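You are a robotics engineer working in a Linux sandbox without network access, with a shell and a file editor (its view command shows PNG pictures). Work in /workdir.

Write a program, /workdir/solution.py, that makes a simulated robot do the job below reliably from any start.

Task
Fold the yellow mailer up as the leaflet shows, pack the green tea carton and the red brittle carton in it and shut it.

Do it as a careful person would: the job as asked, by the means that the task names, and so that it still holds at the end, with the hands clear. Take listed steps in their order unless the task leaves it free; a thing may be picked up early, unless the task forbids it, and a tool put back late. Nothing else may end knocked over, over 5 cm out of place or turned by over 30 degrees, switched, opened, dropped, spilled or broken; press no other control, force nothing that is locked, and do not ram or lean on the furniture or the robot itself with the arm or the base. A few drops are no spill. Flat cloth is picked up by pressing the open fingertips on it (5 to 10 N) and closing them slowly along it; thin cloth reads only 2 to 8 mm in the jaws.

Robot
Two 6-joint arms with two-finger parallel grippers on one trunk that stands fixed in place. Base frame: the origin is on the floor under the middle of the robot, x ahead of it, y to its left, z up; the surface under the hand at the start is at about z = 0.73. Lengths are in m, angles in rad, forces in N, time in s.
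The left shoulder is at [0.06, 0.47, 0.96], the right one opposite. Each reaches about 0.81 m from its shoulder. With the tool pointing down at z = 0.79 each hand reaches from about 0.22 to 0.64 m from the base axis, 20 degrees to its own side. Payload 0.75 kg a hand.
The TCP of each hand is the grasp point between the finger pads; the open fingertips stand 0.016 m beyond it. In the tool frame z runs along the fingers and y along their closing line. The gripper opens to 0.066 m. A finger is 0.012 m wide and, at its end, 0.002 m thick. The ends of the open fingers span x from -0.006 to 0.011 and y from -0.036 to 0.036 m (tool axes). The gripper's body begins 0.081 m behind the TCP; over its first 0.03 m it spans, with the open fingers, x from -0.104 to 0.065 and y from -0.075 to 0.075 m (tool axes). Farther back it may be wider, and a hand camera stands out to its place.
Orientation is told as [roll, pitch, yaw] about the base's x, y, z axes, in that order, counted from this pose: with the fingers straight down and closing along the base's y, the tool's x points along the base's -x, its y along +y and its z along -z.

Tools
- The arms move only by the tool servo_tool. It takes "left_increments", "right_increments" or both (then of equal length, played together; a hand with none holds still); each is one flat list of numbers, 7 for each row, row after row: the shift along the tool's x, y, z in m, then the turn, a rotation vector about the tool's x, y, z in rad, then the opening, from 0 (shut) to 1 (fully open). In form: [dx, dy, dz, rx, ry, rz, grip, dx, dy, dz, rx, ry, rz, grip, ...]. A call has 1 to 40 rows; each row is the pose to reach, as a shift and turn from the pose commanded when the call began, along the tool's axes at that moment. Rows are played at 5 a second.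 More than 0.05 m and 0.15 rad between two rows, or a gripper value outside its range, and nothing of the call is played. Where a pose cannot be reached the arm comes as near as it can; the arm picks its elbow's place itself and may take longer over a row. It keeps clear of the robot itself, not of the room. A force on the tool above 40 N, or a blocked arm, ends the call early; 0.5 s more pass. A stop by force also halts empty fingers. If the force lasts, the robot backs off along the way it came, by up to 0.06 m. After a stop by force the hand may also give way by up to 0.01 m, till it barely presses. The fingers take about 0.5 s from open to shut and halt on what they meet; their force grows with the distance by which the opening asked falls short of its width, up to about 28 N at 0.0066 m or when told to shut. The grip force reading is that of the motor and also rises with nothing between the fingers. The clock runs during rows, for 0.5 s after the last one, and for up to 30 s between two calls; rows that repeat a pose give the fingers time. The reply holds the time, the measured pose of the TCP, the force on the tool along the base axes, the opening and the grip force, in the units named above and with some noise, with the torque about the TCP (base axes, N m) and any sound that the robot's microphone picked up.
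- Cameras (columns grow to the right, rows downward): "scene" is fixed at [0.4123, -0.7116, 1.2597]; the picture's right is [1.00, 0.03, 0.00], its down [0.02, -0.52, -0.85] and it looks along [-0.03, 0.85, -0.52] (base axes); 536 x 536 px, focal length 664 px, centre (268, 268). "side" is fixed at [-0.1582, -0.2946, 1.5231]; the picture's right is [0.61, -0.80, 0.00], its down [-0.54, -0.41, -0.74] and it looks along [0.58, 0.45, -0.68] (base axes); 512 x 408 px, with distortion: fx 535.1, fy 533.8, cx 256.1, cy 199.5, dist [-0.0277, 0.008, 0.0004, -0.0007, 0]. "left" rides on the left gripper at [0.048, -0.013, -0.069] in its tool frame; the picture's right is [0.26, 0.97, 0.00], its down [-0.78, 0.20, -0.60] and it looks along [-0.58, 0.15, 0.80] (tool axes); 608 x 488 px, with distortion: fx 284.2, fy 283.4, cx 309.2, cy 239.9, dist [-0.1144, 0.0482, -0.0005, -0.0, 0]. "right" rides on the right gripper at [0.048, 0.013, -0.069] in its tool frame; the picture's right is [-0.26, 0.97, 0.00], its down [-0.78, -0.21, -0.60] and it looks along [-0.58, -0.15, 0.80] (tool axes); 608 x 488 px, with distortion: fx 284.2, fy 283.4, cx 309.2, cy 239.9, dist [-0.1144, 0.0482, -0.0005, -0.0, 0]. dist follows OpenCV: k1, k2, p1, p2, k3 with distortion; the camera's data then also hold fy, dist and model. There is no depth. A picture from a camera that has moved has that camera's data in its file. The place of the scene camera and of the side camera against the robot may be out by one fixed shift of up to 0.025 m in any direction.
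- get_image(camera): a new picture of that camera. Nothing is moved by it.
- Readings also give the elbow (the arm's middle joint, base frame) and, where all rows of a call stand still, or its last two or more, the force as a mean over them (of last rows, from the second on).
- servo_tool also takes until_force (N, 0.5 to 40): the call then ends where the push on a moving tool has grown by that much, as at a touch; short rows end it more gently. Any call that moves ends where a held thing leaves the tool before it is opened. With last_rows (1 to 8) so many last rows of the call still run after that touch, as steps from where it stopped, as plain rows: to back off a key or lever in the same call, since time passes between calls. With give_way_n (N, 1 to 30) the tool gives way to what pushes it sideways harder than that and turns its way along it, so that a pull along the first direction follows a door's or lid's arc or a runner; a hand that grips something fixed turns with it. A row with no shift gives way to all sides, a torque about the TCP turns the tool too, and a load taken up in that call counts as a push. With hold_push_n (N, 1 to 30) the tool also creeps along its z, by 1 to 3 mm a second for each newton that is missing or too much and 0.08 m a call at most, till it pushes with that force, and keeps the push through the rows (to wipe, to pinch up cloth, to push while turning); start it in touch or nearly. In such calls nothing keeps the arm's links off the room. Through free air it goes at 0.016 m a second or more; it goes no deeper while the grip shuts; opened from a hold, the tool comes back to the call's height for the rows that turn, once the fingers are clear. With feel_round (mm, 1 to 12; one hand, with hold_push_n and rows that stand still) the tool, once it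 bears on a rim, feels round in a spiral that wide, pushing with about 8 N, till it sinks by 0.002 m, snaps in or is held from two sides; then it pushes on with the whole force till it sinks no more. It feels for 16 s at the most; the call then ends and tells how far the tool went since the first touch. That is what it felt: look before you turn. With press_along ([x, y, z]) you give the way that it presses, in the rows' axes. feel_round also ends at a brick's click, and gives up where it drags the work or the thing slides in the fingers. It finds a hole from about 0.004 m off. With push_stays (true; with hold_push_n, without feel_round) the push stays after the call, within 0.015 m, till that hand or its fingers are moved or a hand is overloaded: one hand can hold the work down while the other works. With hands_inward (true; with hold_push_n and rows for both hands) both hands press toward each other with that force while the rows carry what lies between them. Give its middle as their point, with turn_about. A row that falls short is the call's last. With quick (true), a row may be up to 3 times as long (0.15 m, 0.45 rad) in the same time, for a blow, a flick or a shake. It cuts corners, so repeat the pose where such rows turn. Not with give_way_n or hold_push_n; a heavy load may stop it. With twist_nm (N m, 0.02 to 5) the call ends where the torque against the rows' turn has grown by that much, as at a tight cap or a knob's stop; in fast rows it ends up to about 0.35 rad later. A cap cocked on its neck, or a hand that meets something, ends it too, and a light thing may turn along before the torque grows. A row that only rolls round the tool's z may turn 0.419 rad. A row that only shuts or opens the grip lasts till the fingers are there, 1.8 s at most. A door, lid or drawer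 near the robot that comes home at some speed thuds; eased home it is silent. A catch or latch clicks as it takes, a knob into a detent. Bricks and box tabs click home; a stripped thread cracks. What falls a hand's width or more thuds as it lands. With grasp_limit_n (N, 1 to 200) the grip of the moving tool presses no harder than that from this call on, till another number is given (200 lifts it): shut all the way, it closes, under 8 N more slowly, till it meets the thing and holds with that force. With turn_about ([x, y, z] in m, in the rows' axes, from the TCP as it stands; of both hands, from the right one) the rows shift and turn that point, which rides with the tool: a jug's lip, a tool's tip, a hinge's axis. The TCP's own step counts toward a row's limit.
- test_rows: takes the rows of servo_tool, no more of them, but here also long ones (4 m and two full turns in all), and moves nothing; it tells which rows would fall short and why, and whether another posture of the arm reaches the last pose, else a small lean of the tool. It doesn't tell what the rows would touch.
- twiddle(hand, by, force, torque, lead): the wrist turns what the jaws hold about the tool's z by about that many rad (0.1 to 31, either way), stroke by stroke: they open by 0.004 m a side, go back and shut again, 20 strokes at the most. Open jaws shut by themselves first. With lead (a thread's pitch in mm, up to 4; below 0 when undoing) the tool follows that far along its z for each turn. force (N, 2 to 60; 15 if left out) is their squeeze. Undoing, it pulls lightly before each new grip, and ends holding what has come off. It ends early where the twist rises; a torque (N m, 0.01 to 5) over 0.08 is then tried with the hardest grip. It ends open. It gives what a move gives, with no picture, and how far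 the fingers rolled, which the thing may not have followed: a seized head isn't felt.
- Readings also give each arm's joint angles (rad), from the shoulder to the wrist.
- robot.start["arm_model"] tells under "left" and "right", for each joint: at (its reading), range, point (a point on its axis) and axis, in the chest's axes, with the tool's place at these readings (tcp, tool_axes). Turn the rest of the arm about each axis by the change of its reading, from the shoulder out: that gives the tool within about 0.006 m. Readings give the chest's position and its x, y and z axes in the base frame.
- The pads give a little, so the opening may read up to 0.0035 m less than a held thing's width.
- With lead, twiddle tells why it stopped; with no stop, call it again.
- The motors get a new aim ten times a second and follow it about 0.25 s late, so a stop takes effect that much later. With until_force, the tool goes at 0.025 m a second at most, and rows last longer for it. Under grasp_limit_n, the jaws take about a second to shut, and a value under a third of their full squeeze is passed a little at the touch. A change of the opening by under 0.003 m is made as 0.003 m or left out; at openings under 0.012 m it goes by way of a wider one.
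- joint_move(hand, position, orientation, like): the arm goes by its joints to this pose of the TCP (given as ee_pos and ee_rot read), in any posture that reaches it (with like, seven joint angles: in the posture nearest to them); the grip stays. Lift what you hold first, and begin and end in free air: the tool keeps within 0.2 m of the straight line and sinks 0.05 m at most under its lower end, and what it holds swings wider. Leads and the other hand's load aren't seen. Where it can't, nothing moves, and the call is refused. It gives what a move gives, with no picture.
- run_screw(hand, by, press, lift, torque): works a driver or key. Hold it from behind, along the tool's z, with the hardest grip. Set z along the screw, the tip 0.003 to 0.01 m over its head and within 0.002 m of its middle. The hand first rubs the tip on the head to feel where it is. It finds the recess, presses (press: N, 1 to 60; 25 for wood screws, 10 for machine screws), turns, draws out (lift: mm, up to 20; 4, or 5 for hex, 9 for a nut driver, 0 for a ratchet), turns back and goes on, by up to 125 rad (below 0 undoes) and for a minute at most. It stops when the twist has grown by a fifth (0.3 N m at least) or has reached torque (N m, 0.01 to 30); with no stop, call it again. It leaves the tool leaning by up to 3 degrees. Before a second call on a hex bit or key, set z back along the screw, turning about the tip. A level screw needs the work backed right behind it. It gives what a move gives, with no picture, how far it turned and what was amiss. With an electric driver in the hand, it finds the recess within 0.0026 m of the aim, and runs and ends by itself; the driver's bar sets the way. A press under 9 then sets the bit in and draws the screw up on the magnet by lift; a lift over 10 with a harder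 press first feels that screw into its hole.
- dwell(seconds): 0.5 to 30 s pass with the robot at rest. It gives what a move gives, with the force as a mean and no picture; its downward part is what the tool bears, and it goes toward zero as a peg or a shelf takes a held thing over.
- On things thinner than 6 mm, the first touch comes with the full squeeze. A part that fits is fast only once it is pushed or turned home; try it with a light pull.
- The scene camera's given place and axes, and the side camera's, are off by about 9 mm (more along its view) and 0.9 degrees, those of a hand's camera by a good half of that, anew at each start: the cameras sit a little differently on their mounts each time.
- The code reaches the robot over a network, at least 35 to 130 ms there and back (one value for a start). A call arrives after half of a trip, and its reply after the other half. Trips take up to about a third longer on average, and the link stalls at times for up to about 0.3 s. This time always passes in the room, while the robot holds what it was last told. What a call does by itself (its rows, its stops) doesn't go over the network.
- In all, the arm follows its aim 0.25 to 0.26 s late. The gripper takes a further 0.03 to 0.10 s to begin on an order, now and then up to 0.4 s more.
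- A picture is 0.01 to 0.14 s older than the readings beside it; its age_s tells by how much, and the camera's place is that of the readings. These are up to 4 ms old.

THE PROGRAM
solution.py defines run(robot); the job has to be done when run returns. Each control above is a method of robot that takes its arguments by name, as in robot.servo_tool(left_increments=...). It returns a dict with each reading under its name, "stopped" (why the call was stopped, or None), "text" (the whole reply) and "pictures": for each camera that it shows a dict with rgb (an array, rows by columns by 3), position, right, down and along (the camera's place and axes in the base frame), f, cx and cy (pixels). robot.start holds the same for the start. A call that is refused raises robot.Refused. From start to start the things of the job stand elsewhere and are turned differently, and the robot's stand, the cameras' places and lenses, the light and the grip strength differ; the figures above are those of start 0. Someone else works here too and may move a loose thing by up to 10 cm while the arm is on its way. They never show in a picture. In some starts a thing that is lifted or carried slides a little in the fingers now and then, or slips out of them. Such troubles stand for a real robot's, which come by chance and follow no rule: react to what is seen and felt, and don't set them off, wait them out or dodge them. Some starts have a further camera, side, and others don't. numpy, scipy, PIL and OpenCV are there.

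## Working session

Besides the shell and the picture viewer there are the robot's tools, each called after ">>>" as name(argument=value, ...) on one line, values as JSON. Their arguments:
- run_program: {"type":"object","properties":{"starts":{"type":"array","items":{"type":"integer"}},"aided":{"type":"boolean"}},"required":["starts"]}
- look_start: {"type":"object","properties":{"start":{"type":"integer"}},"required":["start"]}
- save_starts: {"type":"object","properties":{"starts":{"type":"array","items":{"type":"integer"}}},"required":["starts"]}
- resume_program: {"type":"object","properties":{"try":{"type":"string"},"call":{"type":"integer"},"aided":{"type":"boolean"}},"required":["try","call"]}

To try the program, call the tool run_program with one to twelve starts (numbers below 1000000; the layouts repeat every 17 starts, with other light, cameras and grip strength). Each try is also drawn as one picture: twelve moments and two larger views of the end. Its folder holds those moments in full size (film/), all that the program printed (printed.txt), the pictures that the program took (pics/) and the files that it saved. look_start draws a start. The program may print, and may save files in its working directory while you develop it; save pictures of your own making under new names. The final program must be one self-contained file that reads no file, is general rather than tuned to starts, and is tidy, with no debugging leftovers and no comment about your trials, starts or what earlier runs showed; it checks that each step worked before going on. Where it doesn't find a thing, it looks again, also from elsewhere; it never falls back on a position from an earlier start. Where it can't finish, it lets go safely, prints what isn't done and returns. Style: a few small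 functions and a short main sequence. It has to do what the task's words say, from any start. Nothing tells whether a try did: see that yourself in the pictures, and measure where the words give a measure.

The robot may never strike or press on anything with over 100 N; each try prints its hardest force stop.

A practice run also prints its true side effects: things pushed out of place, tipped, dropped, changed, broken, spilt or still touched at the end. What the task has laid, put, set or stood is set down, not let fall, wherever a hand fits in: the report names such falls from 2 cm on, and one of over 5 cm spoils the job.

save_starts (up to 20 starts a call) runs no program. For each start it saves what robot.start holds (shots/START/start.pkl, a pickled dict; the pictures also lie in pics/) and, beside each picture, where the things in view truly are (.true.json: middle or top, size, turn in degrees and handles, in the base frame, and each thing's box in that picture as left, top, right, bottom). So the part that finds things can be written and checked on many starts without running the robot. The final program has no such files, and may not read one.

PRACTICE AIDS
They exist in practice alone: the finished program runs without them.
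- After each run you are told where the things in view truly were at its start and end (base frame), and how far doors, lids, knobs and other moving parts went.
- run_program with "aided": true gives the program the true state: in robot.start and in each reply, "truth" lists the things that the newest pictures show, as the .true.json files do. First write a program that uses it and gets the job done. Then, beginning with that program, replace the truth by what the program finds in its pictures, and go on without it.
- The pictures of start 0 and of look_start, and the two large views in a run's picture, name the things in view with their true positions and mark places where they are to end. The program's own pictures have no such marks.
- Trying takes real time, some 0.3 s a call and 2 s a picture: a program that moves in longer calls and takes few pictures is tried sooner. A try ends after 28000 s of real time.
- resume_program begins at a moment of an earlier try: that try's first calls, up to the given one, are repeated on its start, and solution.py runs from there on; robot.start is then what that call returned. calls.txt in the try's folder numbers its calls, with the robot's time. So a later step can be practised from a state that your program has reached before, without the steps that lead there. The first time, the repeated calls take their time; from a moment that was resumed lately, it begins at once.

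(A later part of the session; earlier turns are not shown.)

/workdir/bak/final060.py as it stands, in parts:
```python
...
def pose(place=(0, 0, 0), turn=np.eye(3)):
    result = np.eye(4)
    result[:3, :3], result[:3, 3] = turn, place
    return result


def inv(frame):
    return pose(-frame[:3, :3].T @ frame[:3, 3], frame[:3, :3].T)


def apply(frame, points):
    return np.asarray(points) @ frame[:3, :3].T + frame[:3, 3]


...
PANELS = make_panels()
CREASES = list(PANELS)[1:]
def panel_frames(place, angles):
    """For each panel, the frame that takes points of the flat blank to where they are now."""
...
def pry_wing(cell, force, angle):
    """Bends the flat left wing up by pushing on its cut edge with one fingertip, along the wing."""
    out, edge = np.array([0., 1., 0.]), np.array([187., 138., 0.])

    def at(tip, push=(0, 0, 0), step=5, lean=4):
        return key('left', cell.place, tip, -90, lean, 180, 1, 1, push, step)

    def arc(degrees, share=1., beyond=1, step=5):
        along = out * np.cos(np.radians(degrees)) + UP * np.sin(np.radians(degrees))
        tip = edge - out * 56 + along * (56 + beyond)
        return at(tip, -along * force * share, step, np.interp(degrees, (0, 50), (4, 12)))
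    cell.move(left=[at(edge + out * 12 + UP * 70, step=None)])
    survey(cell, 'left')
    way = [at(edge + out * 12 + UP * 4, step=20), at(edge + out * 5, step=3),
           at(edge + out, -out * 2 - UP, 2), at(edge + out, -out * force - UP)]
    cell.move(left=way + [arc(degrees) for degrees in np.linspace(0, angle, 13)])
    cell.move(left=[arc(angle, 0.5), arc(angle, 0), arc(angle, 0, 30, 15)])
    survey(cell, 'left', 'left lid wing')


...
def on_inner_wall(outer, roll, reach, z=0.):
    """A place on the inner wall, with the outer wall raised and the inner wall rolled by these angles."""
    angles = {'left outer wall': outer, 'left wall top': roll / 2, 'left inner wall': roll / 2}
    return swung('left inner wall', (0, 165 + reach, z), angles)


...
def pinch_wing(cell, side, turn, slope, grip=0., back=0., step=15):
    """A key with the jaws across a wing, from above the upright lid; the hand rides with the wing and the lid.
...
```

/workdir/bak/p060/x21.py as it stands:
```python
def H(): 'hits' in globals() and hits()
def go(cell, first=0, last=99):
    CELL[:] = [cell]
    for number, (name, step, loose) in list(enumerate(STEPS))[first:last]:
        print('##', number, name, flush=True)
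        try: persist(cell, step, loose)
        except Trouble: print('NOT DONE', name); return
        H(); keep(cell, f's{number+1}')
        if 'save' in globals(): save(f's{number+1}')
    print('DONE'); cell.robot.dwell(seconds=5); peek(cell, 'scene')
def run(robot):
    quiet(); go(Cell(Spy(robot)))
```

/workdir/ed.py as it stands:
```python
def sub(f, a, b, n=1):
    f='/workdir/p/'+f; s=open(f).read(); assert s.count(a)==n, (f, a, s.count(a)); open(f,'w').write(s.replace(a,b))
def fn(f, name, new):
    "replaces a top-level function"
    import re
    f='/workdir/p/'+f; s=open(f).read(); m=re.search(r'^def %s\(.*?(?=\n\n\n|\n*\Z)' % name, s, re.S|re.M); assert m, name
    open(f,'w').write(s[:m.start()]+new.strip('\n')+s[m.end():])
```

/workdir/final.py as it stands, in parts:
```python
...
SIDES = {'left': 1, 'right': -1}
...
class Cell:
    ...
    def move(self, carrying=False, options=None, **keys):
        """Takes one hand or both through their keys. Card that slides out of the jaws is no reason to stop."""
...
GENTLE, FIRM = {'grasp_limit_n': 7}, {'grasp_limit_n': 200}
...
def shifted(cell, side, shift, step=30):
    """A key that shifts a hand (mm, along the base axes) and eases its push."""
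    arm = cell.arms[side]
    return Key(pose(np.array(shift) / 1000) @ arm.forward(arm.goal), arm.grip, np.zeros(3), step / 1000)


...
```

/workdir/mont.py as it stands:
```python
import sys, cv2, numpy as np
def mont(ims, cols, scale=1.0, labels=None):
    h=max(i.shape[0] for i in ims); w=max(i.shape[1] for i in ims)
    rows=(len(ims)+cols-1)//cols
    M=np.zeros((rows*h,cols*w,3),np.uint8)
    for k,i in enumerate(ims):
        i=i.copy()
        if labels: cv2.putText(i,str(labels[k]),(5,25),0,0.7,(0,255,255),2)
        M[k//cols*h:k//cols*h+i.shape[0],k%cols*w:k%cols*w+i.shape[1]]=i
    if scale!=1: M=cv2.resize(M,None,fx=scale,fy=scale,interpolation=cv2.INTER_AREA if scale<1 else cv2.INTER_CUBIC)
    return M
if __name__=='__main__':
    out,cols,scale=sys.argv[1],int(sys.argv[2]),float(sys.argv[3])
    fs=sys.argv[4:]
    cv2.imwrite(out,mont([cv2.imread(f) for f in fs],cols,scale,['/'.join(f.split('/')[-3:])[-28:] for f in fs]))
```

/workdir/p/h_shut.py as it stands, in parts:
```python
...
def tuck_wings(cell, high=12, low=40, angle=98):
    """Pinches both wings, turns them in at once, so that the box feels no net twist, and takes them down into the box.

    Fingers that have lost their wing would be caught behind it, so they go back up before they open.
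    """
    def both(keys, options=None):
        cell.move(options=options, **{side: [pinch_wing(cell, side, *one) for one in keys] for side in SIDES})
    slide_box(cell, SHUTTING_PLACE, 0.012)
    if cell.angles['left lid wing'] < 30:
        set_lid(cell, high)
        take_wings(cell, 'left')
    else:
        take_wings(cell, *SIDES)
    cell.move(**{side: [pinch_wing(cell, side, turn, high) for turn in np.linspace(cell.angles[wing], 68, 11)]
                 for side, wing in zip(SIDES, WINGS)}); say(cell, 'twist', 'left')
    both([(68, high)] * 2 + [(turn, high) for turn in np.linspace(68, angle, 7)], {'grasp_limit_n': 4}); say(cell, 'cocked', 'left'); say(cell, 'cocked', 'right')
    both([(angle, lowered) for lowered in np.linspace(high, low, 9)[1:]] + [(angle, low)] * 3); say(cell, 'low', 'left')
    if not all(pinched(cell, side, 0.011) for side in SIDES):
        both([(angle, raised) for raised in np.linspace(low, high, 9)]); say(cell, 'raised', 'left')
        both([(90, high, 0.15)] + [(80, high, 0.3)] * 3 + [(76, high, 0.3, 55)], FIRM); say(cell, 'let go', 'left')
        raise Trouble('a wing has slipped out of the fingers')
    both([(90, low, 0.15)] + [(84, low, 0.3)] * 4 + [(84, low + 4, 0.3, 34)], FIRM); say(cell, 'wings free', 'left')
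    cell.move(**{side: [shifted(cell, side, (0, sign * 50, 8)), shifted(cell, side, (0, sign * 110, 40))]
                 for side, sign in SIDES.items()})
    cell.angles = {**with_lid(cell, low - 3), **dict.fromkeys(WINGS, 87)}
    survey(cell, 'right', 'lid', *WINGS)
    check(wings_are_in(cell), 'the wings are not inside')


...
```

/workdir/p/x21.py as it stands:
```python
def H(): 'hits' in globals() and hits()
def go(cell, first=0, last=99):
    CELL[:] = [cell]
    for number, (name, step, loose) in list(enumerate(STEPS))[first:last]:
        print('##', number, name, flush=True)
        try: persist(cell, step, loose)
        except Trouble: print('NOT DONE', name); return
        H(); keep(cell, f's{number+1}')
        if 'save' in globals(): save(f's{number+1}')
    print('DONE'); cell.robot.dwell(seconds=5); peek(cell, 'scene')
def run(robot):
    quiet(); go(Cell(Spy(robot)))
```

```bash
cd /workdir && cat p/d_cell.py && python3 /tmp/rel.py && ls runs | tail -30
```

```text
# ---------------------------------------------------------------- the cell

class Cell:
    """The robot and what is known of the mailer."""

    def __init__(self, robot):
        self.robot, self.reply = robot, robot.start
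        self.arms = {side: Arm(robot.start, side) for side in SIDES}
        self.place, self.angles = None, dict.fromkeys(CREASES, 0.)
        self.clicks, self.attempt = 0, 0
        pictures = robot.start['pictures']
        self.fixed = {name: camera_pose(pictures[name]) for name in pictures if name not in SIDES}

    def view(self, camera, doubt=(0.002, 0.005)):
        picture = self.robot.get_image(camera=camera)['pictures'][camera]
        frame = self.fixed[camera] if camera in self.fixed else self.arms[camera].where() @ self.arms[camera].mount
        return View(picture, frame, doubt)

    def frames(self, **changes):
        return panel_frames(self.place, {**self.angles, **changes})

    def play(self, rows, options):
        """Plays rows for one hand or both. Gives why they were stopped, if they were."""
        earlier = {side: copy(arm) for side, arm in self.arms.items()}
        numbers = {side + '_increments': self.arms[side].increments(rows[side]) for side in rows}
        try:
            self.reply = self.robot.servo_tool(**numbers, **options)
        except self.robot.Refused as refusal:
            self.arms = earlier
            raise Trouble(refusal) from refusal
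        self.clicks += self.reply['text'].count('click')
        stop = self.reply['stopped'] or ('out of reach' in self.reply['text'] and 'a pose is out of reach')
        for arm in self.arms.values():
            arm.read(self.reply)
            if stop:
                arm.restart()
        return stop

    def anchor(self, side):
        """Tells an arm in free air its pose outright, so that later increments count from a known one."""
        arm = self.arms[side]
        earlier, arm.allowance = (arm.allowance, arm.command), np.zeros(6)
        arm.command = arm.aim()
        turn = Rotation.from_matrix(arm.command[:3, :3] @ POINTING_DOWN).as_euler('xyz')
        try:
            self.reply = self.robot.joint_move(hand=side, position=arm.command[:3, 3].tolist(),
                                               orientation=turn.tolist(), like=list(self.reply[side + '_joint angles']))
        except self.robot.Refused:
            arm.allowance, arm.command = earlier
            return
        arm.read(self.reply); note('anchored', side, I(gap(arm.where(), arm.forward(arm.goal)) * 1000))
        if self.reply['stopped']:
            arm.restart()

    def move(self, carrying=False, options=None, **keys):
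        """Takes one hand or both through their keys. Card that slides out of the jaws is no reason to stop."""
        for side, way in keys.items():
            if self.arms[side].allowance.any() and way[0].step is None:
                self.anchor(side)
        routes = {side: arm.route(keys.get(side, ())) for side, arm in self.arms.items()}
        ends = {side: routes[side][-1:] or [(arm.goal, arm.grip, arm.push)] for side, arm in self.arms.items()}
        while any(routes.values()):
            count = min(40, max(map(len, routes.values())))
            rows = {side: (route + route[-1:] * count)[:count] for side, route in routes.items() if route}
            stop = self.play(rows, options or {})
            if stop:
                check('left the tool' in stop and not carrying, stop)
                count = int(next(iter(re.findall(r'row (\d+)', self.reply['text'])), count))
            routes = {side: route[count:] for side, route in routes.items()}
            if stop:
                routes = {side: self.arms[side].rejoin(route or ends[side]) for side, route in routes.items()}


# ---------------------------------------------------------------- calibration

FLAT = dict.fromkeys(CREASES, 0.)
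RIGID = np.full(6 + len(CREASES), 1e-6)
NARROWING = (0.02, 0.014, 0.01, 0.006, 0.004, 0.0025, 0.0015, 0.0015)
CALIBRATION_POSES = (
    ((20, 140, 190), -80, 25, 180), ((0, 130, 90), -90, 35, 115), ((40, 140, 80), -85, 45, -130),
    ((-10, 150, 110), -140, 20, -155), ((60, 140, 70), -100, 62, -100), ((20, 150, 110), -75, 18, 140))
Sighting = namedtuple('Sighting', 'side joints camera weights')


def place_camera(view, place, search):
    """The pose of a view's camera in the frame of the flat blank, and the weights of its errors."""
    starts = [place] + ([seek([view], FLAT)] if search else [])
    best = max((fit([view], start, FLAT, RIGID, NARROWING) for start in starts), key=lambda found: found.score)
    check(best.score > 15 and best.share > 0.5, 'the flat mailer is not seen clearly')
    spread = np.linalg.inv(best.information[-6:, -6:]) + np.diag(np.repeat([0.0004, 0.002], 3) ** 2)
    return inv(best.place) @ best.cameras[0], np.linalg.cholesky(np.linalg.inv(spread)).T


def adjust_arms(cell, sightings, place):
    """Finds the joint offsets, the camera mounts and the blank's place that explain the sightings."""
    spread = np.r_[np.tile([.015, .015, .015, .05, .04, .05, .004, .004, .009, .008, .008, .008], 2), .03, .03, .05]

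    def misses(scaled):
        values = scaled * spread
        for arm, own in zip(cell.arms.values(), values[:24].reshape(2, 12)):
            arm.offsets, arm.mount = own[:6], arm.stated_mount @ pose(own[6:9], exp(own[9:]))
        cell.place = moved(place, np.r_[values[24:26], 0, 0, 0, values[26]])
        found = [scaled]
        for side, joints, camera, weights in sightings:
            arm = cell.arms[side]
            found.append(weights @ gap(arm.forward(joints + arm.offsets) @ arm.mount, cell.place @ camera))
        return np.concatenate(found)
    before = {side: arm.offsets for side, arm in cell.arms.items()}
    left_over = misses(least_squares(misses, np.zeros(len(spread)), loss='soft_l1', f_scale=2).x)[len(spread):]
    for side, arm in cell.arms.items():
        arm.goal = arm.goal + arm.offsets - before[side]
    return np.sqrt(np.mean(left_over.reshape(-1, 6) ** 2, axis=1))


def calibrate(cell):
    """Looks at the flat blank from several poses to learn where the hands and the cameras truly are."""
    place = cell.place = seek([cell.view(camera) for camera in (*cell.fixed, *SIDES)], FLAT)
    middle = pose([np.clip(place[0, 3], 0.32, 0.36), np.clip(place[1, 3], 0.08, 0.13), TABLE])
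    sightings = []
    for number, posture in enumerate(CALIBRATION_POSES):
        cell.move(**{side: [key(side, middle, *posture, grip=1, step=None)] for side in SIDES})
        for side, arm in cell.arms.items():
            view = cell.view(side, (0.012, 0.05) if number < 2 else (0.005, 0.02))
            with suppress(Trouble):
                sightings.append(Sighting(side, arm.joints, *place_camera(view, cell.place, number < 2)))
        misfit = adjust_arms(cell, sightings, place); note('misfit', misfit.round(1))
    for side in SIDES:
        agreeing = sum(sighting.side == side and miss < 3 for sighting, miss in zip(sightings, misfit))
        check(agreeing >= 5, f'the views from the {side} hand do not agree')
    for name in list(cell.fixed):
        try:
            cell.fixed[name] = cell.place @ place_camera(cell.view(name, (0.015, 0.015)), cell.place, True)[0]
        except Trouble:
            del cell.fixed[name]; note('dropped', name)


# ---------------------------------------------------------------- keeping track of the mailer

def support(views, found, angles):
    """How well edges and outlines in the views agree with the mailer at these angles."""
    frames = panel_frames(found.place, angles)
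    cover = sum(view.cover(frames, camera) for view, camera in zip(views, found.cameras))
    return rate(views, found.cameras, frames, 0.004)[0] + cover / 2


def recognise(views, place, angles, loose):
    """Fits the mailer to the views; the loose creases may have any angle."""
    slack = [1 + min(5, abs(angles[name]) / 3) for name in CREASES]
    doubt = np.r_[0.02, 0.02, 0.0005, 0.003, 0.003, 0.1, np.radians(slack)]
    found = fit(views, place, angles, doubt, NARROWING, loose)
    if found.share < 0.6:
        other = fit(views, seek(views, angles), angles, doubt, NARROWING, loose)
        found = max(found, other, key=lambda one: one.score)
    if not loose:
        return found
    bent = dict(found.angles)
    for crease in loose:
        def merit(degrees):
            return support(views, found, {**bent, crease: degrees}) - abs(degrees - angles[crease]) / 20
        bent[crease] = max(range(-20, 91, 5), key=merit)
        doubt[6 + CREASES.index(crease)] = 0.1
    return fit(views, found.place, bent, doubt, NARROWING[3:])


def survey(cell, side, *loose):
    """Looks where the mailer is, as this side's hand sees it above all, and how its creases are bent."""
    views = [cell.view(side, (0.001, 0.004)), cell.view(OTHER[side], (0.0025, 0.006))]
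    views += [cell.view(name, (0.003, 0.001)) for name in cell.fixed]
    found = recognise(views, cell.place, cell.angles, loose); logged(cell, views, loose, found)
    check(found.score > 15, 'the mailer is not seen clearly')
    cell.place, cell.angles = on_table(*found.place[:2, 3], heading(found.place)), found.angles


def lies_at(cell, target, slack):
    """Whether no corner of the mailer's floor is more than about the slack (m) from its place at the target."""
    miss = np.abs(gap(cell.place, target))
    return miss[:2].max() < slack and miss[5] < 6 * slack
(98, 40) tip [-15.   72.2  84. ] inner clear 3.5 outer clear -13.0 depth 29 wrist [-196.  121.  170.] rail y 22.0
(90, 40, 0.15) tip [-15.3  78.3  83.7] inner clear 2.6 outer clear -1.7 depth 27 wrist [-196.  127.  170.] rail y 29.0
(84, 40, 0.3) tip [-15.1  83.9  83.9] inner clear 3.3 outer clear 8.8 depth 26 wrist [-197.  123.  172.] rail y 29.0
(84, 42, 0.3, 17) tip [-31.1  87.2  87.8] inner clear 3.5 outer clear 11.8 depth 10 wrist [-216.  126.  169.] rail y 32.0
(84, 44, 0.3, 34) tip [-47.4  90.4  90.7] free by 6.9 wrist [-235.  130.  165.] rail y 35.0
(90, 40, 0.5) tip [-15.3  78.3  83.7] inner clear 14.2 outer clear 9.8 depth 27 wrist [-196.  127.  170.] rail y 29.0
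(90, 42, 0.5, 17) tip [-31.1  82.4  87.5] inner clear 14.3 outer clear 13.6 depth 11 wrist [-215.  131.  167.] rail y 33.0
(90, 44, 0.5, 34) tip [-47.3  86.4  90.3] free by 5.9 wrist [-234.  135.  163.] rail y 37.0
(90, 45, 0.5, 34) tip [-47.7  86.4  88.5] free by 5.8 wrist [-235.  135.  158.] rail y 37.0
(88, 40, 0.5) tip [-15.3  80.2  83.7] inner clear 12.8 outer clear 11.7 depth 27 wrist [-197.  126.  170.] rail y 29.0
(88, 44, 0.5, 34) tip [-47.3  87.8  90.4] free by 6.3 wrist [-234.  133.  164.] rail y 36.0
057_start95
057_start96
057_start98
057_start99
058_start91
059_start100
059_start102
059_start105
059_start106
059_start108
059_start109
059_start110
059_start86
059_start87
059_start90
059_start92
059_start97
060_start111
060_start112
060_start113
060_start114
060_start115
060_start116
060_start117
060_start118
060_start119
060_start120
060_start121
060_start122
061_start113
```

```bash
cd /workdir && sed -n 1,200p p/a_geom.py | grep -n "PANELS" -A28 | head -90; grep -n "finger" rep.py | head -30
```

```text
120:PANELS = make_panels()
121:CREASES = list(PANELS)[1:]
122-
123-
124-def panel_frames(place, angles):
125-    """For each panel, the frame that takes points of the flat blank to where they are now."""
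126-    frames = {'floor': place}
127-    for name in CREASES:
128:        parent, hinge, axis, _ = PANELS[name]
129-        frames[name] = frames[parent] @ about(axis, angles.get(name, 0), (*hinge, BOARD / 2))
130-    return frames
131-
132-
28:        k = '/'.join(short(n) if n in PANELS else n.replace('left ', 'l.').replace('right ', 'r.').replace('finger-1', 'f').replace('finger1', 'f') for n in k.split('/')); H[k] = max(H.get(k, -99), v)
```

```bash
cd /workdir && sed -n 85,121p p/a_geom.py; cat rep.py | head -60; ls *.py | tr '\n' ' '
```

```text
# ---------------------------------------------------------------- the mailer

Panel = namedtuple('Panel', 'parent hinge axis outline')


def both_halves(half):
    return half + [(x, -y) for x, y in reversed(half)]


def make_panels():
    panels = {
        'floor': Panel(None, None, None, both_halves([(-56.5, 93.2), (56.5, 93.2)])),
        'front wall': Panel('floor', (-56.5, 0), (0, 1, 0), both_halves(
            [(-110.5, 0.1), (-112, 5.3), (-115.8, 9.1), (-121, 10.5), (-121, 90), (-56.5, 90)])),
        'back wall': Panel('floor', (56.5, 0), (0, -1, 0), both_halves([(56.5, 90), (121.5, 90)])),
        'lid': Panel('back wall', (121.5, 0), (0, -1, 0), both_halves([(121.5, 82), (231.4, 82)])),
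        'tuck flap': Panel('lid', (231.4, 0), (0, -1, 0), both_halves(
            [(231.4, 77.5), (269, 77.5), (279.5, 74.7), (287.2, 67), (290, 56.5)]))}
    ear = [(60, 90), (60, 138), (63, 142), (104, 142), (117, 117), (119, 90)]
    inner = [(-53.8, 165), (-51, 228.4), (-40, 228.4), (-38.5, 231), (-21, 231), (-19.5, 228.4)]
    inner += [(-x, y) for x, y in reversed(inner)]
    for side, sign in SIDES.items():
        for name, parent, outline in (
                ('front ear', 'front wall', [(-x, y) for x, y in reversed(ear)]),
                ('back ear', 'back wall', ear),
                ('outer wall', 'floor', [(-57.5, 93.2), (-57.5, 158.3), (57.5, 158.3), (57.5, 93.2)]),
                ('wall top', side + ' outer wall', [(-53.8, 158.3), (-53.8, 165), (53.8, 165), (53.8, 158.3)]),
                ('inner wall', side + ' wall top', inner),
                ('lid wing', 'lid', [(124.6, 82), (127.5, 95), (134.6, 108), (147.8, 122), (170, 138),
                                     (205, 138), (224, 82)])):
            outline = [(x, sign * y) for x, y in outline][::sign]
            panels[f'{side} {name}'] = Panel(parent, (0, outline[0][1]), (sign, 0, 0), outline)
    return panels


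PANELS = make_panels()
CREASES = list(PANELS)[1:]
"replica harness: python3 rep.py experiment.py 'code'"
import sim, sys, glob
for f in sorted(glob.glob('/workdir/p/[a-w]_*.py')) + ['/workdir/p/dev.py', sys.argv[1]]: exec(compile(open(f).read(), f, 'exec'))
def new(n=9, **k):
    global r, cell
    r = sim.Robot(n, **k); cell = Cell(Spy(r)); use_truth(cell); return cell
def save(name): pickle.dump((r.dump(), {h: a.__dict__ for h, a in cell.arms.items()}, {k: v for k, v in cell.__dict__.items() if k not in ('robot', 'arms')}), open(f'/workdir/v/{name}.rep', 'wb'))
def load(name, **k):
    new(place=(.38, .12, 0), **k); x, arms, d = pickle.load(open(f'/workdir/v/{name}.rep', 'rb')); r.load(x); cell.__dict__.update(d); cell.robot.note(r.start)
    for h in arms: cell.arms[h].__dict__.update(arms[h])
    return cell
def put(name, x, y, yaw, z=0):
    r.d.joint(name).qpos[:] = [x, y, .74+z, np.cos(np.radians(yaw/2)), 0, 0, np.sin(np.radians(yaw/2))]; r.d.joint(name).qvel[:] = 0
def parked(): put('red brittle carton', .56, -.13, 0); put('green tea carton', .4, .56, 0)
def setup(place=(.367, .09, 0), latch=(), k={}, packed=False, **ang):
    new(place=place, **k); r.d.joint('base').qpos[:] = r.m.qpos0[:7]; r.d.qvel[:] = 0; r.d.qpos[r.ci] = 0; r.rest[:] = 0; parked(); full = {short(n): n for n in CREASES}
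    for h in latch:
        for n, a in (('outer wall', 90), ('wall top', 90), ('inner wall', 90), ('front ear', 90), ('back ear', 90)): ang.setdefault(short(h + ' ' + n), a)
        r.d.eq_active[r.m.equality(h + ' tab').id] = 1
    for k, a in ang.items():
        i = r.names.index(full[k]); r.d.qpos[r.ci[i]] = np.radians(a); r.rest[:, i] = np.radians(a)
    if packed: put('green tea carton', place[0] - .005, place[1], 90, .003); put('red brittle carton', place[0] - .005, place[1], 90, .021)
    r.step(.5); cell.robot.note(r.reply()); use_truth(cell); r.hits = {}
sheet = dict(n=250)
def hits(every=False):
    H = {}
    for k, v in r.hits.items():
        k = '/'.join(short(n) if n in PANELS else n.replace('left ', 'l.').replace('right ', 'r.').replace('finger-1', 'f').replace('finger1', 'f') for n in k.split('/')); H[k] = max(H.get(k, -99), v)
    if H: print("   HITS", ' '.join(f'{k} {v:.0f}' if v >= 0 else f'{k} ~{-v:.0f}mm' for k, v in H.items()))
    r.hits = {}
try: exec(sys.argv[2])
finally:
    if r.frames: r.sheet(**sheet)
    else: cv2.imwrite('/workdir/v/s.png', np.zeros((8, 8, 3), 'u1'))
    hits()
an1.py an10.py an11.py an12.py an13.py an14.py an15.py an16.py an17.py an2.py an3.py an4.py an5.py an6.py an7.py an8.py an9.py build.py clear.py ed.py final.py flat.py geo.py lib.py mont.py rep.py replay.py sim.py solution.py sv.py t1.py t2.py t3.py t4.py t5.py t6.py t7.py t8.py 
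```

```bash
cd /workdir && head -50 clear.py; grep -n -i "finger" sim.py | head -20; ./lg 059_start90 0 400 | grep -n -A8 "wings free"
```

```text
import itertools
from scipy.spatial import ConvexHull
def surf(V, d=6):
    V = np.array(V, float); P = []
    for f in ConvexHull(V).simplices:
        a, b, c = V[f]; n = int(max(np.linalg.norm(b-a), np.linalg.norm(c-a))/d)+1
        P += [a+(b-a)*i/n+(c-a)*j/n for i in range(n+1) for j in range(n+1-i)]
    return np.unique(np.round(np.array(P)/3)*3, axis=0)
box = lambda x0, x1, y0, y1, h0, h1: surf([(x, y, 16-h) for x in (x0, x1) for y in (y0, y1) for h in (h0, h1)])
FP = surf(sim.FINGER, 4); FP = FP[FP[:, 2] < 4]
PARTS = {s: dict(rail=box(-28, 28, -75, 75, 97, 115), motor=box(-35, 15, -20, 20, 115, 200), block=box(-112, -35, -22, 22, 113, 155), cam=box(28, 65, y-12, y+12, 85, 110)) for s, y in (('left', -13), ('right', 13))}
EQ = {n: ConvexHull(np.array(PANELS[n].outline, float)).equations for n in PANELS}
def clearance(side, k, states):
    a = cell.arms[side]
    try: q = a.posture(k.pose)
    except Trouble: return -99, 'reach', None
    parts = dict(PARTS[side], finger=np.r_[FP+[0, k.grip*33, 0], (FP+[0, k.grip*33, 0])*[1, -1, 1]]); best = (99, '')
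    for p, P in parts.items():
        W = apply(k.pose, P/1000)
        if p != 'finger': best = min(best, ((W[:, 2].min()-.733)*1000, p+'/table'))
        best = min(best, (np.maximum(W[:, 0]-.16, W[:, 2]-.833).min()*1000, p+'/shelf'))
        for st in states:
            for n, F in panel_frames(cell.place, st).items():
                if F[2, 2] > .999 and abs(F[2, 3]-.73) < .001: continue
                L = apply(inv(F), W)*1000; e = np.maximum((L[:, :2] @ EQ[n][:, :2].T + EQ[n][:, 2]).max(1), 0)
                best = min(best, (np.hypot(e, np.maximum(abs(L[:, 2]-1.3)-1.3, 0)).min(), p+'/'+n))
    return best[0], best[1], np.degrees(q)
def search(side, xs, ys, tow, leans, spins, states, n=12, z=2.6, grip=0):
    R = []
    for p in itertools.product(xs, ys, tow, leans, spins):
        c, w, q = clearance(side, key(side, cell.place, (p[0], p[1], z), *p[2:], grip), states)
        if q is not None and abs(q[4]) > 18 and abs(q[5]) < 168 and q[2] > 22: R.append((c, p, w, q))
    for x in sorted(R, key=lambda x: -x[0])[:n]: print('%.0f' % x[0], *x[1:])
26:FINGER = [(x, y, 16-h) for x, y, h in [(-1.7, 0, 0), (8.7, 0, 0), (-1.7, 2, 0), (8.7, 2, 0), (-28, 4.6, 60), (28.5, 4.6, 58), (-26, 24, 52), (26, 24, 52), (-28, 25.5, 62), (28.5, 25.5, 62),
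46:        A.append(f'<mesh name="finger{f}" vertex="{S((np.array(FINGER)+[0, .5, 0])*[1, f, 1]/1000)}"/>')
60:        for f in (1, -1): x += f'<body name="{h} f{f}" gravcomp="1"><joint name="{h} f{f}" type="slide" axis="0 {f} 0" range="0 0.033" damping="30" armature="0.3"/>' + G(f'finger{f}', f'type="mesh" mesh="finger{f}"') + G(f'p finger{f}', f'type="mesh" mesh="pad{f}"').replace(f'friction="{mu}"', 'friction="1.2"') + '</body>'
85:        N = [m.geom(i).name for i in range(m.ngeom)]; arm = lambda n: n.split()[-1] in ('upper', 'fore', 'rail', 'motor', 'block', 'cam', 'finger1', 'finger-1')
86:        s.pairs = [(a, b) for a in range(m.ngeom) for b in range(m.ngeom) if arm(N[a]) and (not arm(N[b]) and N[b] != 'slots' and ('finger' not in N[a] or N[b] in ('shelf', 'leaflet', 'tray', 'mugs')) and 'upper' not in N[a] or arm(N[b]) and N[a][0] == 'l' and N[b][0] == 'r')]
103:            na, nb = m.geom(a).name, m.geom(b).name; arm = [n.split()[-1] in ('upper', 'fore', 'rail', 'motor', 'block', 'cam', 'finger1', 'finger-1') for n in (na, nb)]
118:            r[h+'_width'] = float(2*d.joint(h+' f1').qpos[0]); r[h+'_finger_force'] = abs(d.actuator(h+' grip').force[0])/2
146:359 t701 wings free err 0,2,-1 w20 F 3,-4,-6 | 371,25 -2 | LLW 88 RLW 88
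147-364   SEE 116 0.73 370,28,-2 moved 3,1,0 vs -1,3,0
148-366 t719 backed err 0,1,0 w0 F 10,-4,-4 | 371,25 -2 | 
149-367 t723 bent err 2,1,4 w46 F 3,9,-1 | 373,25 -2 | lid 45 TF 117
150-368 t725 in err 1,-1,-1 w39 F 0,1,7 | 374,23 -1 | lid 64 TF 119
151-369 t726 in err 4,-3,-2 w42 F -1,-1,4 | 374,23 -1 | lid 70
152-375   SEE 134 0.73 367,28,1 moved -3,0,3 vs 0,3,0 TF 92(103)
153-377 t744 pressed err 0,-2,-4 w0 F 1,1,5 | 366,25 1 | lid 90 TF 90
154-383   SEE 219 0.78 368,27,1 moved 1,-1,0 vs 2,2,0 TF 85(89)
```

```bash
cd /workdir && sed -n 26,28p sim.py; ./lg 059_start90 340 366; cat > /tmp/rel2.py <<'E'
import sys; sys.path.insert(0,'/workdir'); sys.path.insert(0,'/workdir/bak')
from final060 import *
import sim
from scipy.spatial import ConvexHull
def surf(V, d=2):
    V = np.array(V, float); P = []
    for f in ConvexHull(V).simplices:
        a, b, c = V[f]; n = int(max(np.linalg.norm(b-a), np.linalg.norm(c-a))/d)+1
        P += [a+(b-a)*i/n+(c-a)*j/n for i in range(n+1) for j in range(n+1-i)]
    return np.unique(np.round(np.array(P)), axis=0)
FP=surf(sim.FINGER)
EQ = {n: ConvexHull(np.array(PANELS[n].outline, float)).equations for n in PANELS}
class C: place=np.eye(4); angles={**dict.fromkeys(CREASES,90.),'lid':12,'back wall':90}
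def rep(a,lid,tuck,wing=88):
    k=pinch_wing(C,'left',*a); out=[]
    Fs=panel_frames(np.eye(4),{**C.angles,'lid':lid,'tuck flap':tuck,'left lid wing':wing})
    for s in (1,-1):
        P=(FP+[0,k.grip*33,0])*[1,s,1]; W=apply(k.pose,P/1000); nm='inner' if np.sign(-k.pose[1,1])==s else 'outer'
        for n in ('tuck flap','lid','left lid wing','left wall top','front wall'):
            L=apply(inv(Fs[n]),W)*1000; e=np.maximum((L[:,:2]@EQ[n][:,:2].T+EQ[n][:,2]).max(1),0)
            d=np.hypot(e,np.maximum(abs(L[:,2]-1.3)-1.3,0)).min()
            if d<16: out.append('%s/%s %.0f'%(nm,n,d))
    print(a,lid,tuck,', '.join(out))
for tuck in (60,75):
  for a in [(98,40),(90,40,.15),(84,40,.3),(84,44,.3,34),(86,40,.4),(86,44,.4,34),(88,40,.5),(88,44,.5,34),(85,40,.5),(85,44,.5,34)]: rep(a,41,tuck)
E
python3 /tmp/rel2.py
```

```text
FINGER = [(x, y, 16-h) for x, y, h in [(-1.7, 0, 0), (8.7, 0, 0), (-1.7, 2, 0), (8.7, 2, 0), (-28, 4.6, 60), (28.5, 4.6, 58), (-26, 24, 52), (26, 24, 52), (-28, 25.5, 62), (28.5, 25.5, 62),
          (-20, 6, 82), (20, 6, 82), (-20, 25.5, 82), (20, 25.5, 82), (-20, 6, 97), (20, 6, 97), (-20, 25.5, 97), (20, 25.5, 97)]]
MUGS = [.29,.31,.30,.29,.28,.25,.228,.285,.32,.32,.33,.31,.30,.31,.24,.30,.31]
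(98, 40) 41 60 outer/tuck flap 12, outer/left lid wing 0, outer/left wall top 12, outer/front wall 16, inner/tuck flap 0, inner/left lid wing 6, inner/left wall top 16
(90, 40, 0.15) 41 60 outer/left lid wing 0, outer/left wall top 10, outer/front wall 15, inner/tuck flap 0, inner/left lid wing 4, inner/left wall top 15, inner/front wall 16
(84, 40, 0.3) 41 60 outer/left lid wing 9, outer/left wall top 11, inner/tuck flap 0, inner/left lid wing 5, inner/left wall top 15, inner/front wall 16
(84, 44, 0.3, 34) 41 60 outer/left lid wing 15, inner/tuck flap 16, inner/left lid wing 7
(86, 40, 0.4) 41 60 outer/left lid wing 10, outer/left wall top 11, inner/tuck flap 0, inner/left lid wing 9, inner/front wall 16
(86, 44, 0.4, 34) 41 60 inner/tuck flap 15, inner/left lid wing 10
(88, 40, 0.5) 41 60 outer/left lid wing 11, outer/left wall top 11, inner/tuck flap 0, inner/left lid wing 14
(88, 44, 0.5, 34) 41 60 inner/tuck flap 15, inner/left lid wing 14
(85, 40, 0.5) 41 60 outer/left lid wing 14, outer/left wall top 12, inner/tuck flap 0, inner/left lid wing 12, inner/front wall 16
(85, 44, 0.5, 34) 41 60 inner/tuck flap 15, inner/left lid wing 12
(98, 40) 41 75 outer/tuck flap 9, outer/left lid wing 0, outer/left wall top 12, outer/front wall 16, inner/tuck flap 0, inner/left lid wing 6, inner/left wall top 16
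(90, 40, 0.15) 41 75 outer/left lid wing 0, outer/left wall top 10, outer/front wall 15, inner/tuck flap 0, inner/left lid wing 4, inner/left wall top 15, inner/front wall 16
(84, 40, 0.3) 41 75 outer/left lid wing 9, outer/left wall top 11, inner/tuck flap 0, inner/left lid wing 5, inner/left wall top 15, inner/front wall 16
(84, 44, 0.3, 34) 41 75 outer/left lid wing 15, inner/tuck flap 10, inner/left lid wing 7
(86, 40, 0.4) 41 75 outer/left lid wing 10, outer/left wall top 11, inner/tuck flap 0, inner/left lid wing 9, inner/front wall 16
(86, 44, 0.4, 34) 41 75 inner/tuck flap 10, inner/left lid wing 10
(88, 40, 0.5) 41 75 outer/left lid wing 11, outer/left wall top 11, inner/tuck flap 0, inner/left lid wing 14
(88, 44, 0.5, 34) 41 75 inner/tuck flap 9, inner/left lid wing 14
(85, 40, 0.5) 41 75 outer/left lid wing 14, outer/left wall top 12, inner/tuck flap 0, inner/left lid wing 12, inner/front wall 16
(85, 44, 0.5, 34) 41 75 inner/tuck flap 9, inner/left lid wing 12
```

```bash
cd /workdir && cat >> /tmp/rel2.py <<'E'
print()
def pen(a,lid,tuck):
    k=pinch_wing(C,'left',*a)
    Fs=panel_frames(np.eye(4),{**C.angles,'lid':lid,'tuck flap':tuck})
    s=np.sign(-k.pose[1,1]); P=(FP+[0,k.grip*33,0])*[1,s,1]; W=apply(k.pose,P/1000)
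    L=apply(inv(Fs['tuck flap']),W)*1000; e=(L[:,:2]@EQ['tuck flap'][:,:2].T+EQ['tuck flap'][:,2]).max(1)
    near=np.abs(L[:,2]-1.3)<1.5; under=e<0
    print(a,lid,tuck,'in plane depth %.1f'%-e[near].min() if near.any() else '-', 'at',L[near][e[near].argmin()].round() if near.any() else '', 'z range under flap',L[under,2].min().round() if under.any() else '',L[under,2].max().round() if under.any() else '')
for tuck in (45,60,75):
  for a in [(98,12),(98,40),(84,40,.3),(86,40,.4),(88,40,.5),(85,40,.5),(82,40,.5)]: pen(a,a[1]+1,tuck)
E
python3 /tmp/rel2.py | tail -22; grep -n "SEE" runs/059_start90/log.txt | tail -8;  grep -h -B3 -A1 "wings free" runs/059_start*/log.txt | cut -c1-150 | head -70; ls runs/061_start113 runs/061_start113/pics | head -40
```

```text
(98, 12) 13 45 - at  z range under flap 14.0 72.0
(98, 40) 41 45 - at  z range under flap 14.0 72.0
(84, 40, 0.3) 41 45 - at  z range under flap 15.0 72.0
(86, 40, 0.4) 41 45 - at  z range under flap 15.0 72.0
(88, 40, 0.5) 41 45 - at  z range under flap 14.0 72.0
(85, 40, 0.5) 41 45 - at  z range under flap 15.0 72.0
(82, 40, 0.5) 41 45 - at  z range under flap 15.0 73.0
(98, 12) 13 60 in plane depth 8.3 at [281.  60.   3.] z range under flap -0.0 70.0
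(98, 40) 41 60 in plane depth 8.3 at [281.  60.   3.] z range under flap -0.0 70.0
(84, 40, 0.3) 41 60 in plane depth 6.1 at [283.  58.   2.] z range under flap 0.0 70.0
(86, 40, 0.4) 41 60 in plane depth 6.9 at [283.  56.   3.] z range under flap -0.0 70.0
(88, 40, 0.5) 41 60 in plane depth 7.3 at [283.  54.   3.] z range under flap -1.0 69.0
(85, 40, 0.5) 41 60 in plane depth 7.0 at [283.  56.   3.] z range under flap -0.0 70.0
(82, 40, 0.5) 41 60 in plane depth 6.5 at [283.  56.   3.] z range under flap 0.0 70.0
(98, 12) 13 75 in plane depth 15.1 at [273.  60.   2.] z range under flap -16.0 64.0
(98, 40) 41 75 in plane depth 15.1 at [273.  60.   2.] z range under flap -16.0 64.0
(84, 40, 0.3) 41 75 in plane depth 14.2 at [275.  59.   2.] z range under flap -17.0 63.0
(86, 40, 0.4) 41 75 in plane depth 14.4 at [276.  55.   1.] z range under flap -17.0 63.0
(88, 40, 0.5) 41 75 in plane depth 14.4 at [276.  52.   3.] z range under flap -18.0 62.0
(85, 40, 0.5) 41 75 in plane depth 14.3 at [276.  54.   1.] z range under flap -17.0 62.0
(82, 40, 0.5) 41 75 in plane depth 14.6 at [275.  55.   2.] z range under flap -17.0 63.0
130:307   SEE 182 0.73 360,65,-1 moved 5,4,-1 vs -1,1,0 LFE 82(90) LBE 82(90) LWT 95(89) LIW 83(90) RBE 81(90) RWT 94(89) RIW 83(90)
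141:329   SEE 183 0.73 366,61,1 moved 5,-4,2 vs 1,0,0 LFE 82(90) LBE 81(90) LWT 97(89) LIW 85(90) RBE 78(90) RWT 89 RIW 78(90)
147:336   SEE 181 0.75 362,26,0 moved -2,0,0 vs 0,1,0 LFE 82(90) LBE 82(90) LWT 97(89) LIW 84(91) RBE 82(90) RIW 78(90)
151:345   SEE 195 0.80 368,26,0 moved 6,1,-1 vs 0,0,0 TF 61 LFE 82(90) LBE 84(90) LWT 97(89) LIW 87(91) LLW -3 RBE 82(90) RWT 95(89) RIW 86(90)
157:352   SEE 176 0.73 367,28,-2 moved -1,1,-1 vs 1,2,0 LFE 80(90) LBE 84(90) RBE 82(90) RLW 0(-7)
166:364   SEE 116 0.73 370,28,-2 moved 3,1,0 vs -1,3,0 LFE 80(90) LBE 84(90) RBE 80(90)
171:375   SEE 134 0.73 367,28,1 moved -3,0,3 vs 0,3,0 TF 92(103) LFE 80(90) LBE 84(90) RBE 80(90)
173:383   SEE 219 0.78 368,27,1 moved 1,-1,0 vs 2,2,0 TF 85(89) LFE 84(90) LBE 84(90) RBE 82(90)
348 t652 cocked err 5,6,-2 w6 F -3,12,1 | 366,32 -3 | lid 15 TF 57 LLW 90 RLW 94
348 t652 cocked err 4,-5,-1 w7 F -4,-12,1 | 366,32 -3 | 
349 t654 low err 4,5,-2 w6 F 2,1,2 | 365,30 -3 | lid 42 RLW 98
350 t657 wings free err 3,1,-1 w20 F 3,-4,-4 | 364,32 -3 | LLW 88 RLW 88
355   SEE 115 0.72 367,28,-3 moved 1,-1,0 vs 3,-4,0 lid 41 TF 56 LFE 77(90) LBE 78(90) LWT 95 LIW 90(84) RFE 74(90) RWT 96 RIW 99(86)
--
320 t626 cocked err 4,7,-2 w6 F -3,11,2 | 368,32 -2 tilt 1 | lid 15 TF 58 LLW 91 RLW 93
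320 t626 cocked err 4,-5,0 w6 F -4,-13,3 | 368,32 -2 tilt 1 | 
321 t629 low err 3,5,-3 w6 F 2,0,4 | 370,31 -1 | lid 42 RLW 96
322 t631 wings free err 1,1,0 w20 F 2,-4,-5 | 369,32 -1 | LLW 88 RLW 88
327   SEE 119 0.73 368,31,-1 moved 2,0,1 vs -1,-1,0 lid 41 LFE 72(90) LBE 79(90) LWT 91(95) LIW 92(84) RFE 80(90) RWT 95 RIW 80(86)
--
299 t600 cocked err 3,5,-1 w6 F -3,9,3 | 370,23 1 | TF 58 LLW 85 RLW 98
299 t600 cocked err 5,-7,-1 w7 F -3,-11,2 | 370,23 1 | 
300 t603 low err 2,4,-1 w6 F 0,2,4 | 370,25 0 | lid 42 LLW 88
301 t605 wings free err 1,3,0 w20 F 1,-4,-4 | 368,30 0 | RLW 88
306   SEE 118 0.70 368,30,-1 moved 2,2,0 vs 0,0,-1 TF 59 LFE 82(90) LBE 76(90) RFE 78(90) RBE 74(90) RWT 101(94) RIW 81(85)
--
285 t575 cocked err 4,-6,-1 w7 F -3,-10,3 | 371,28 2 | 
HOOK slip
286 t578 low err 3,4,0 w6 F 2,2,3 | 370,25 1 | lid 39 RLW 106
287 t580 wings free err 1,1,1 w20 F 2,-3,-2 | 369,31 1 | TF 55 RLW 88
292   SEE 135 0.71 370,29,1 moved 3,0,0 vs 1,-2,0 LFE 79(90) LBE 82(90) RFE 75(90) RBE 74(90) RWT 100(93)
--
315 t656 cocked err 4,7,-2 w6 F -3,10,4 | 361,26 -2 tilt 1 | lid 15 TF 56 LLW 92 RLW 94
315 t656 cocked err 5,-5,1 w7 F -2,-10,3 | 361,26 -2 tilt 1 | 
316 t658 low err 4,6,-2 w7 F 1,3,3 | 362,26 -1 | lid 42 RLW 97
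317 t661 wings free err 0,0,0 w20 F 1,-3,-3 | 361,26 0 | TF 54 LLW 88 RLW 88
322   SEE 88 0.64 361,28,0 moved 4,0,0 vs 0,2,0 TF 54 LFE 83(90) LBE 82(90) LWT 99(95) LIW 80(85) RBE 82(90) RWT 96(93) RIW 106(87)
--
347 t679 cocked err 1,3,-2 w5 F 1,1,-1 | 370,34 -1 tilt 1 | LLW 85 RLW 85
347 t679 cocked err 2,-1,0 w5 F 2,2,0 | 370,34 -1 tilt 1 | 
348 t682 low err -1,0,-1 w5 F 1,-1,2 | 370,34 0 tilt 1 | lid 41 LLW 88 RLW 88
349 t684 wings free err -1,3,-2 w20 F 1,-3,0 | 361,39 4 | 
354   SEE 56 0.70 356,63,0 moved -11,32,1 vs -1,-3,0 LFE 79(90) LBE 82(90) LIW 88(84) RFE 81(90) RBE 82(90) RIW 81(86)
--
342 t688 cocked err 4,-6,-1 w6 F -4,-12,2 | 367,29 -1 tilt 1 | 
HOOK slip
343 t692 low err 4,1,4 w5 F -1,8,6 | 372,20 -2 tilt 2 | LLW 89 RLW 98
344 t694 wings free err -1,1,1 w20 F 1,-5,-3 | 370,25 -2 | TF 50 RLW 88
348   SEE 58 0.59 373,26,-2 moved 6,-4,-2 vs 3,1,0 lid 40(16) TF 59(50) LFE 81(90) LBE 79(90) LWT 100(95) RFE 76(90) RWT 105(94)
--
299 t612 cocked err 5,6,-2 w6 F -4,11,2 | 374,30 -3 tilt 2 | lid 16 TF 57 LLW 90 RLW 94
299 t612 cocked err 4,-4,-1 w7 F -2,-11,3 | 374,30 -3 tilt 2 | 
300 t615 low err 3,4,-1 w6 F 1,2,4 | 375,27 -3 | lid 41 RLW 97
301 t618 wings free err -1,1,0 w20 F 2,-5,-7 | 374,28 -2 | LLW 88 RLW 88
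306   SEE 127 0.74 371,29,-2 moved 3,-2,0 vs -3,1,0 TF 58 LFE 82(90) LBE 79(90) LWT 96 RFE 78(90) RBE 78(90) RWT 99(93)
--
298 t592 cocked err 4,6,-3 w8 F -3,11,1 | 368,41 -5 | lid 14 LLW 103 RLW 86
298 t592 cocked err 3,-2,1 w6 F -3,-11,2 | 368,41 -5 | 
299 t594 low err 3,5,-3 w10 F 1,1,2 | 368,42 -3 | lid 42 TF 57 LLW 107
300 t597 wings free err -2,1,1 w19 F 2,-5,-5 | 366,34 -2 | LLW 88
305   SEE 130 0.71 367,34,-2 moved 3,2,0 vs 1,0,0 LFE 78(90) LBE 82(90) RFE 77(90) RBE 79(90) RWT 100(93)
--
357 t696 cocked err 4,5,0 w6 F -3,10,2 | 372,26 -3 | lid 14 TF 57 LLW 92 RLW 96
357 t696 cocked err 3,-4,-1 w8 F -3,-11,3 | 372,26 -3 | 
358 t698 low err 3,6,-1 w6 F 2,2,2 | 371,25 -2 | lid 41
359 t701 wings free err 0,2,-1 w20 F 3,-4,-6 | 371,25 -2 | LLW 88 RLW 88
364   SEE 116 0.73 370,28,-2 moved 3,1,0 vs -1,3,0 LFE 80(90) LBE 84(90) RBE 80(90)
--
343 t665 cocked err 4,6,-2 w6 F -3,11,1 | 374,34 -4 | TF 57 LLW 92 RLW 92
343 t665 cocked err 5,-5,-1 w7 F -4,-10,2 | 374,34 -4 | 
344 t668 low err 4,6,-3 w6 F 1,2,4 | 374,34 -4 | lid 42
345 t670 wings free err 0,1,1 w19 F 2,-4,-4 | 372,33 -4 | LLW 88 RLW 88
350   SEE 108 0.78 370,31,-4 moved 3,-1,-1 vs -2,-2,0 lid 41 TF 55 LFE 82(90) LBE 78(90) LWT 99(95) RFE 83(90) RBE 84(90)
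--
353 t676 cocked err 5,4,0 w6 F -4,11,4 | 369,19 -2 tilt 1 | lid 16 TF 54 LLW 91 RLW 94
353 t676 cocked err 5,-7,-1 w7 F -4,-11,2 | 369,19 -2 tilt 1 | 
354 t678 low err 4,6,-2 w6 F 2,1,3 | 371,20 -2 | lid 43
355 t681 wings free err 1,2,-1 w20 F 2,-4,-3 | 369,21 -1 | LLW 88 RLW 88
runs/061_start113:
calls.txt
film
film.png
pics
printed.txt
solution.py

runs/061_start113/pics:
390_left.json
390_left.png
392_right.json
392_right.png
393_scene.json
393_scene.png
394_side.json
394_side.png
396_scene.json
396_scene.png
397_side.json
397_side.png
399_scene.json
399_scene.png
400_side.json
400_side.png
402_scene.json
402_scene.png
403_side.json
403_side.png
405_scene.json
405_scene.png
406_side.json
406_side.png
```

```bash
cd /workdir && python3 - <<'E'
from ed import *
sub('h_shut.py', """    both([(90, low, 0.15)] + [(84, low, 0.3)] * 4 + [(84, low + 4, 0.3, 34)], FIRM); say(cell, 'wings free', 'left')
    cell.move(**{side: [shifted(cell, side, (0, sign * 50, 8)), shifted(cell, side, (0, sign * 110, 40))]
                 for side, sign in SIDES.items()})
""", """    both([(92, low, 0.15), (89, low, 0.35)] + [(88, low, 0.5)] * 4, FIRM); say(cell, 'wings free', 'left')
    for side in ('right', 'left'):
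        cell.move(**{side: [pinch_wing(cell, side, 88, low + 4, 0.5, 34)]}); say(cell, 'backed off', side)
        cell.move(**{side: [shifted(cell, side, (0, SIDES[side] * y, z)) for y, z in ((50, 8), (110, 40))]}); say(cell, 'gone', side)
""")
sub('h_shut.py', """    Fingers that have lost their wing would be caught behind it, so they go back up before they open.
""", """    Fingers that have lost their wing would be caught behind it, so they go back up before they open.
    The hands leave one after the other, so that they cannot pull at the box against each other.
""")
E
grep -n "wings free" -B2 -A8 p/h_shut.py; ./mkp p/x21.py
```

```text
112-        both([(90, high, 0.15)] + [(80, high, 0.3)] * 3 + [(76, high, 0.3, 55)], FIRM); say(cell, 'let go', 'left')
113-        raise Trouble('a wing has slipped out of the fingers')
114:    both([(92, low, 0.15), (89, low, 0.35)] + [(88, low, 0.5)] * 4, FIRM); say(cell, 'wings free', 'left')
115-    for side in ('right', 'left'):
116-        cell.move(**{side: [pinch_wing(cell, side, 88, low + 4, 0.5, 34)]}); say(cell, 'backed off', side)
117-        cell.move(**{side: [shifted(cell, side, (0, SIDES[side] * y, z)) for y, z in ((50, 8), (110, 40))]}); say(cell, 'gone', side)
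118-    cell.angles = {**with_lid(cell, low - 3), **dict.fromkeys(WINGS, 87)}
119-    survey(cell, 'right', 'lid', *WINGS)
120-    check(wings_are_in(cell), 'the wings are not inside')
121-
122-
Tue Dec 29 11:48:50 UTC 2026
```

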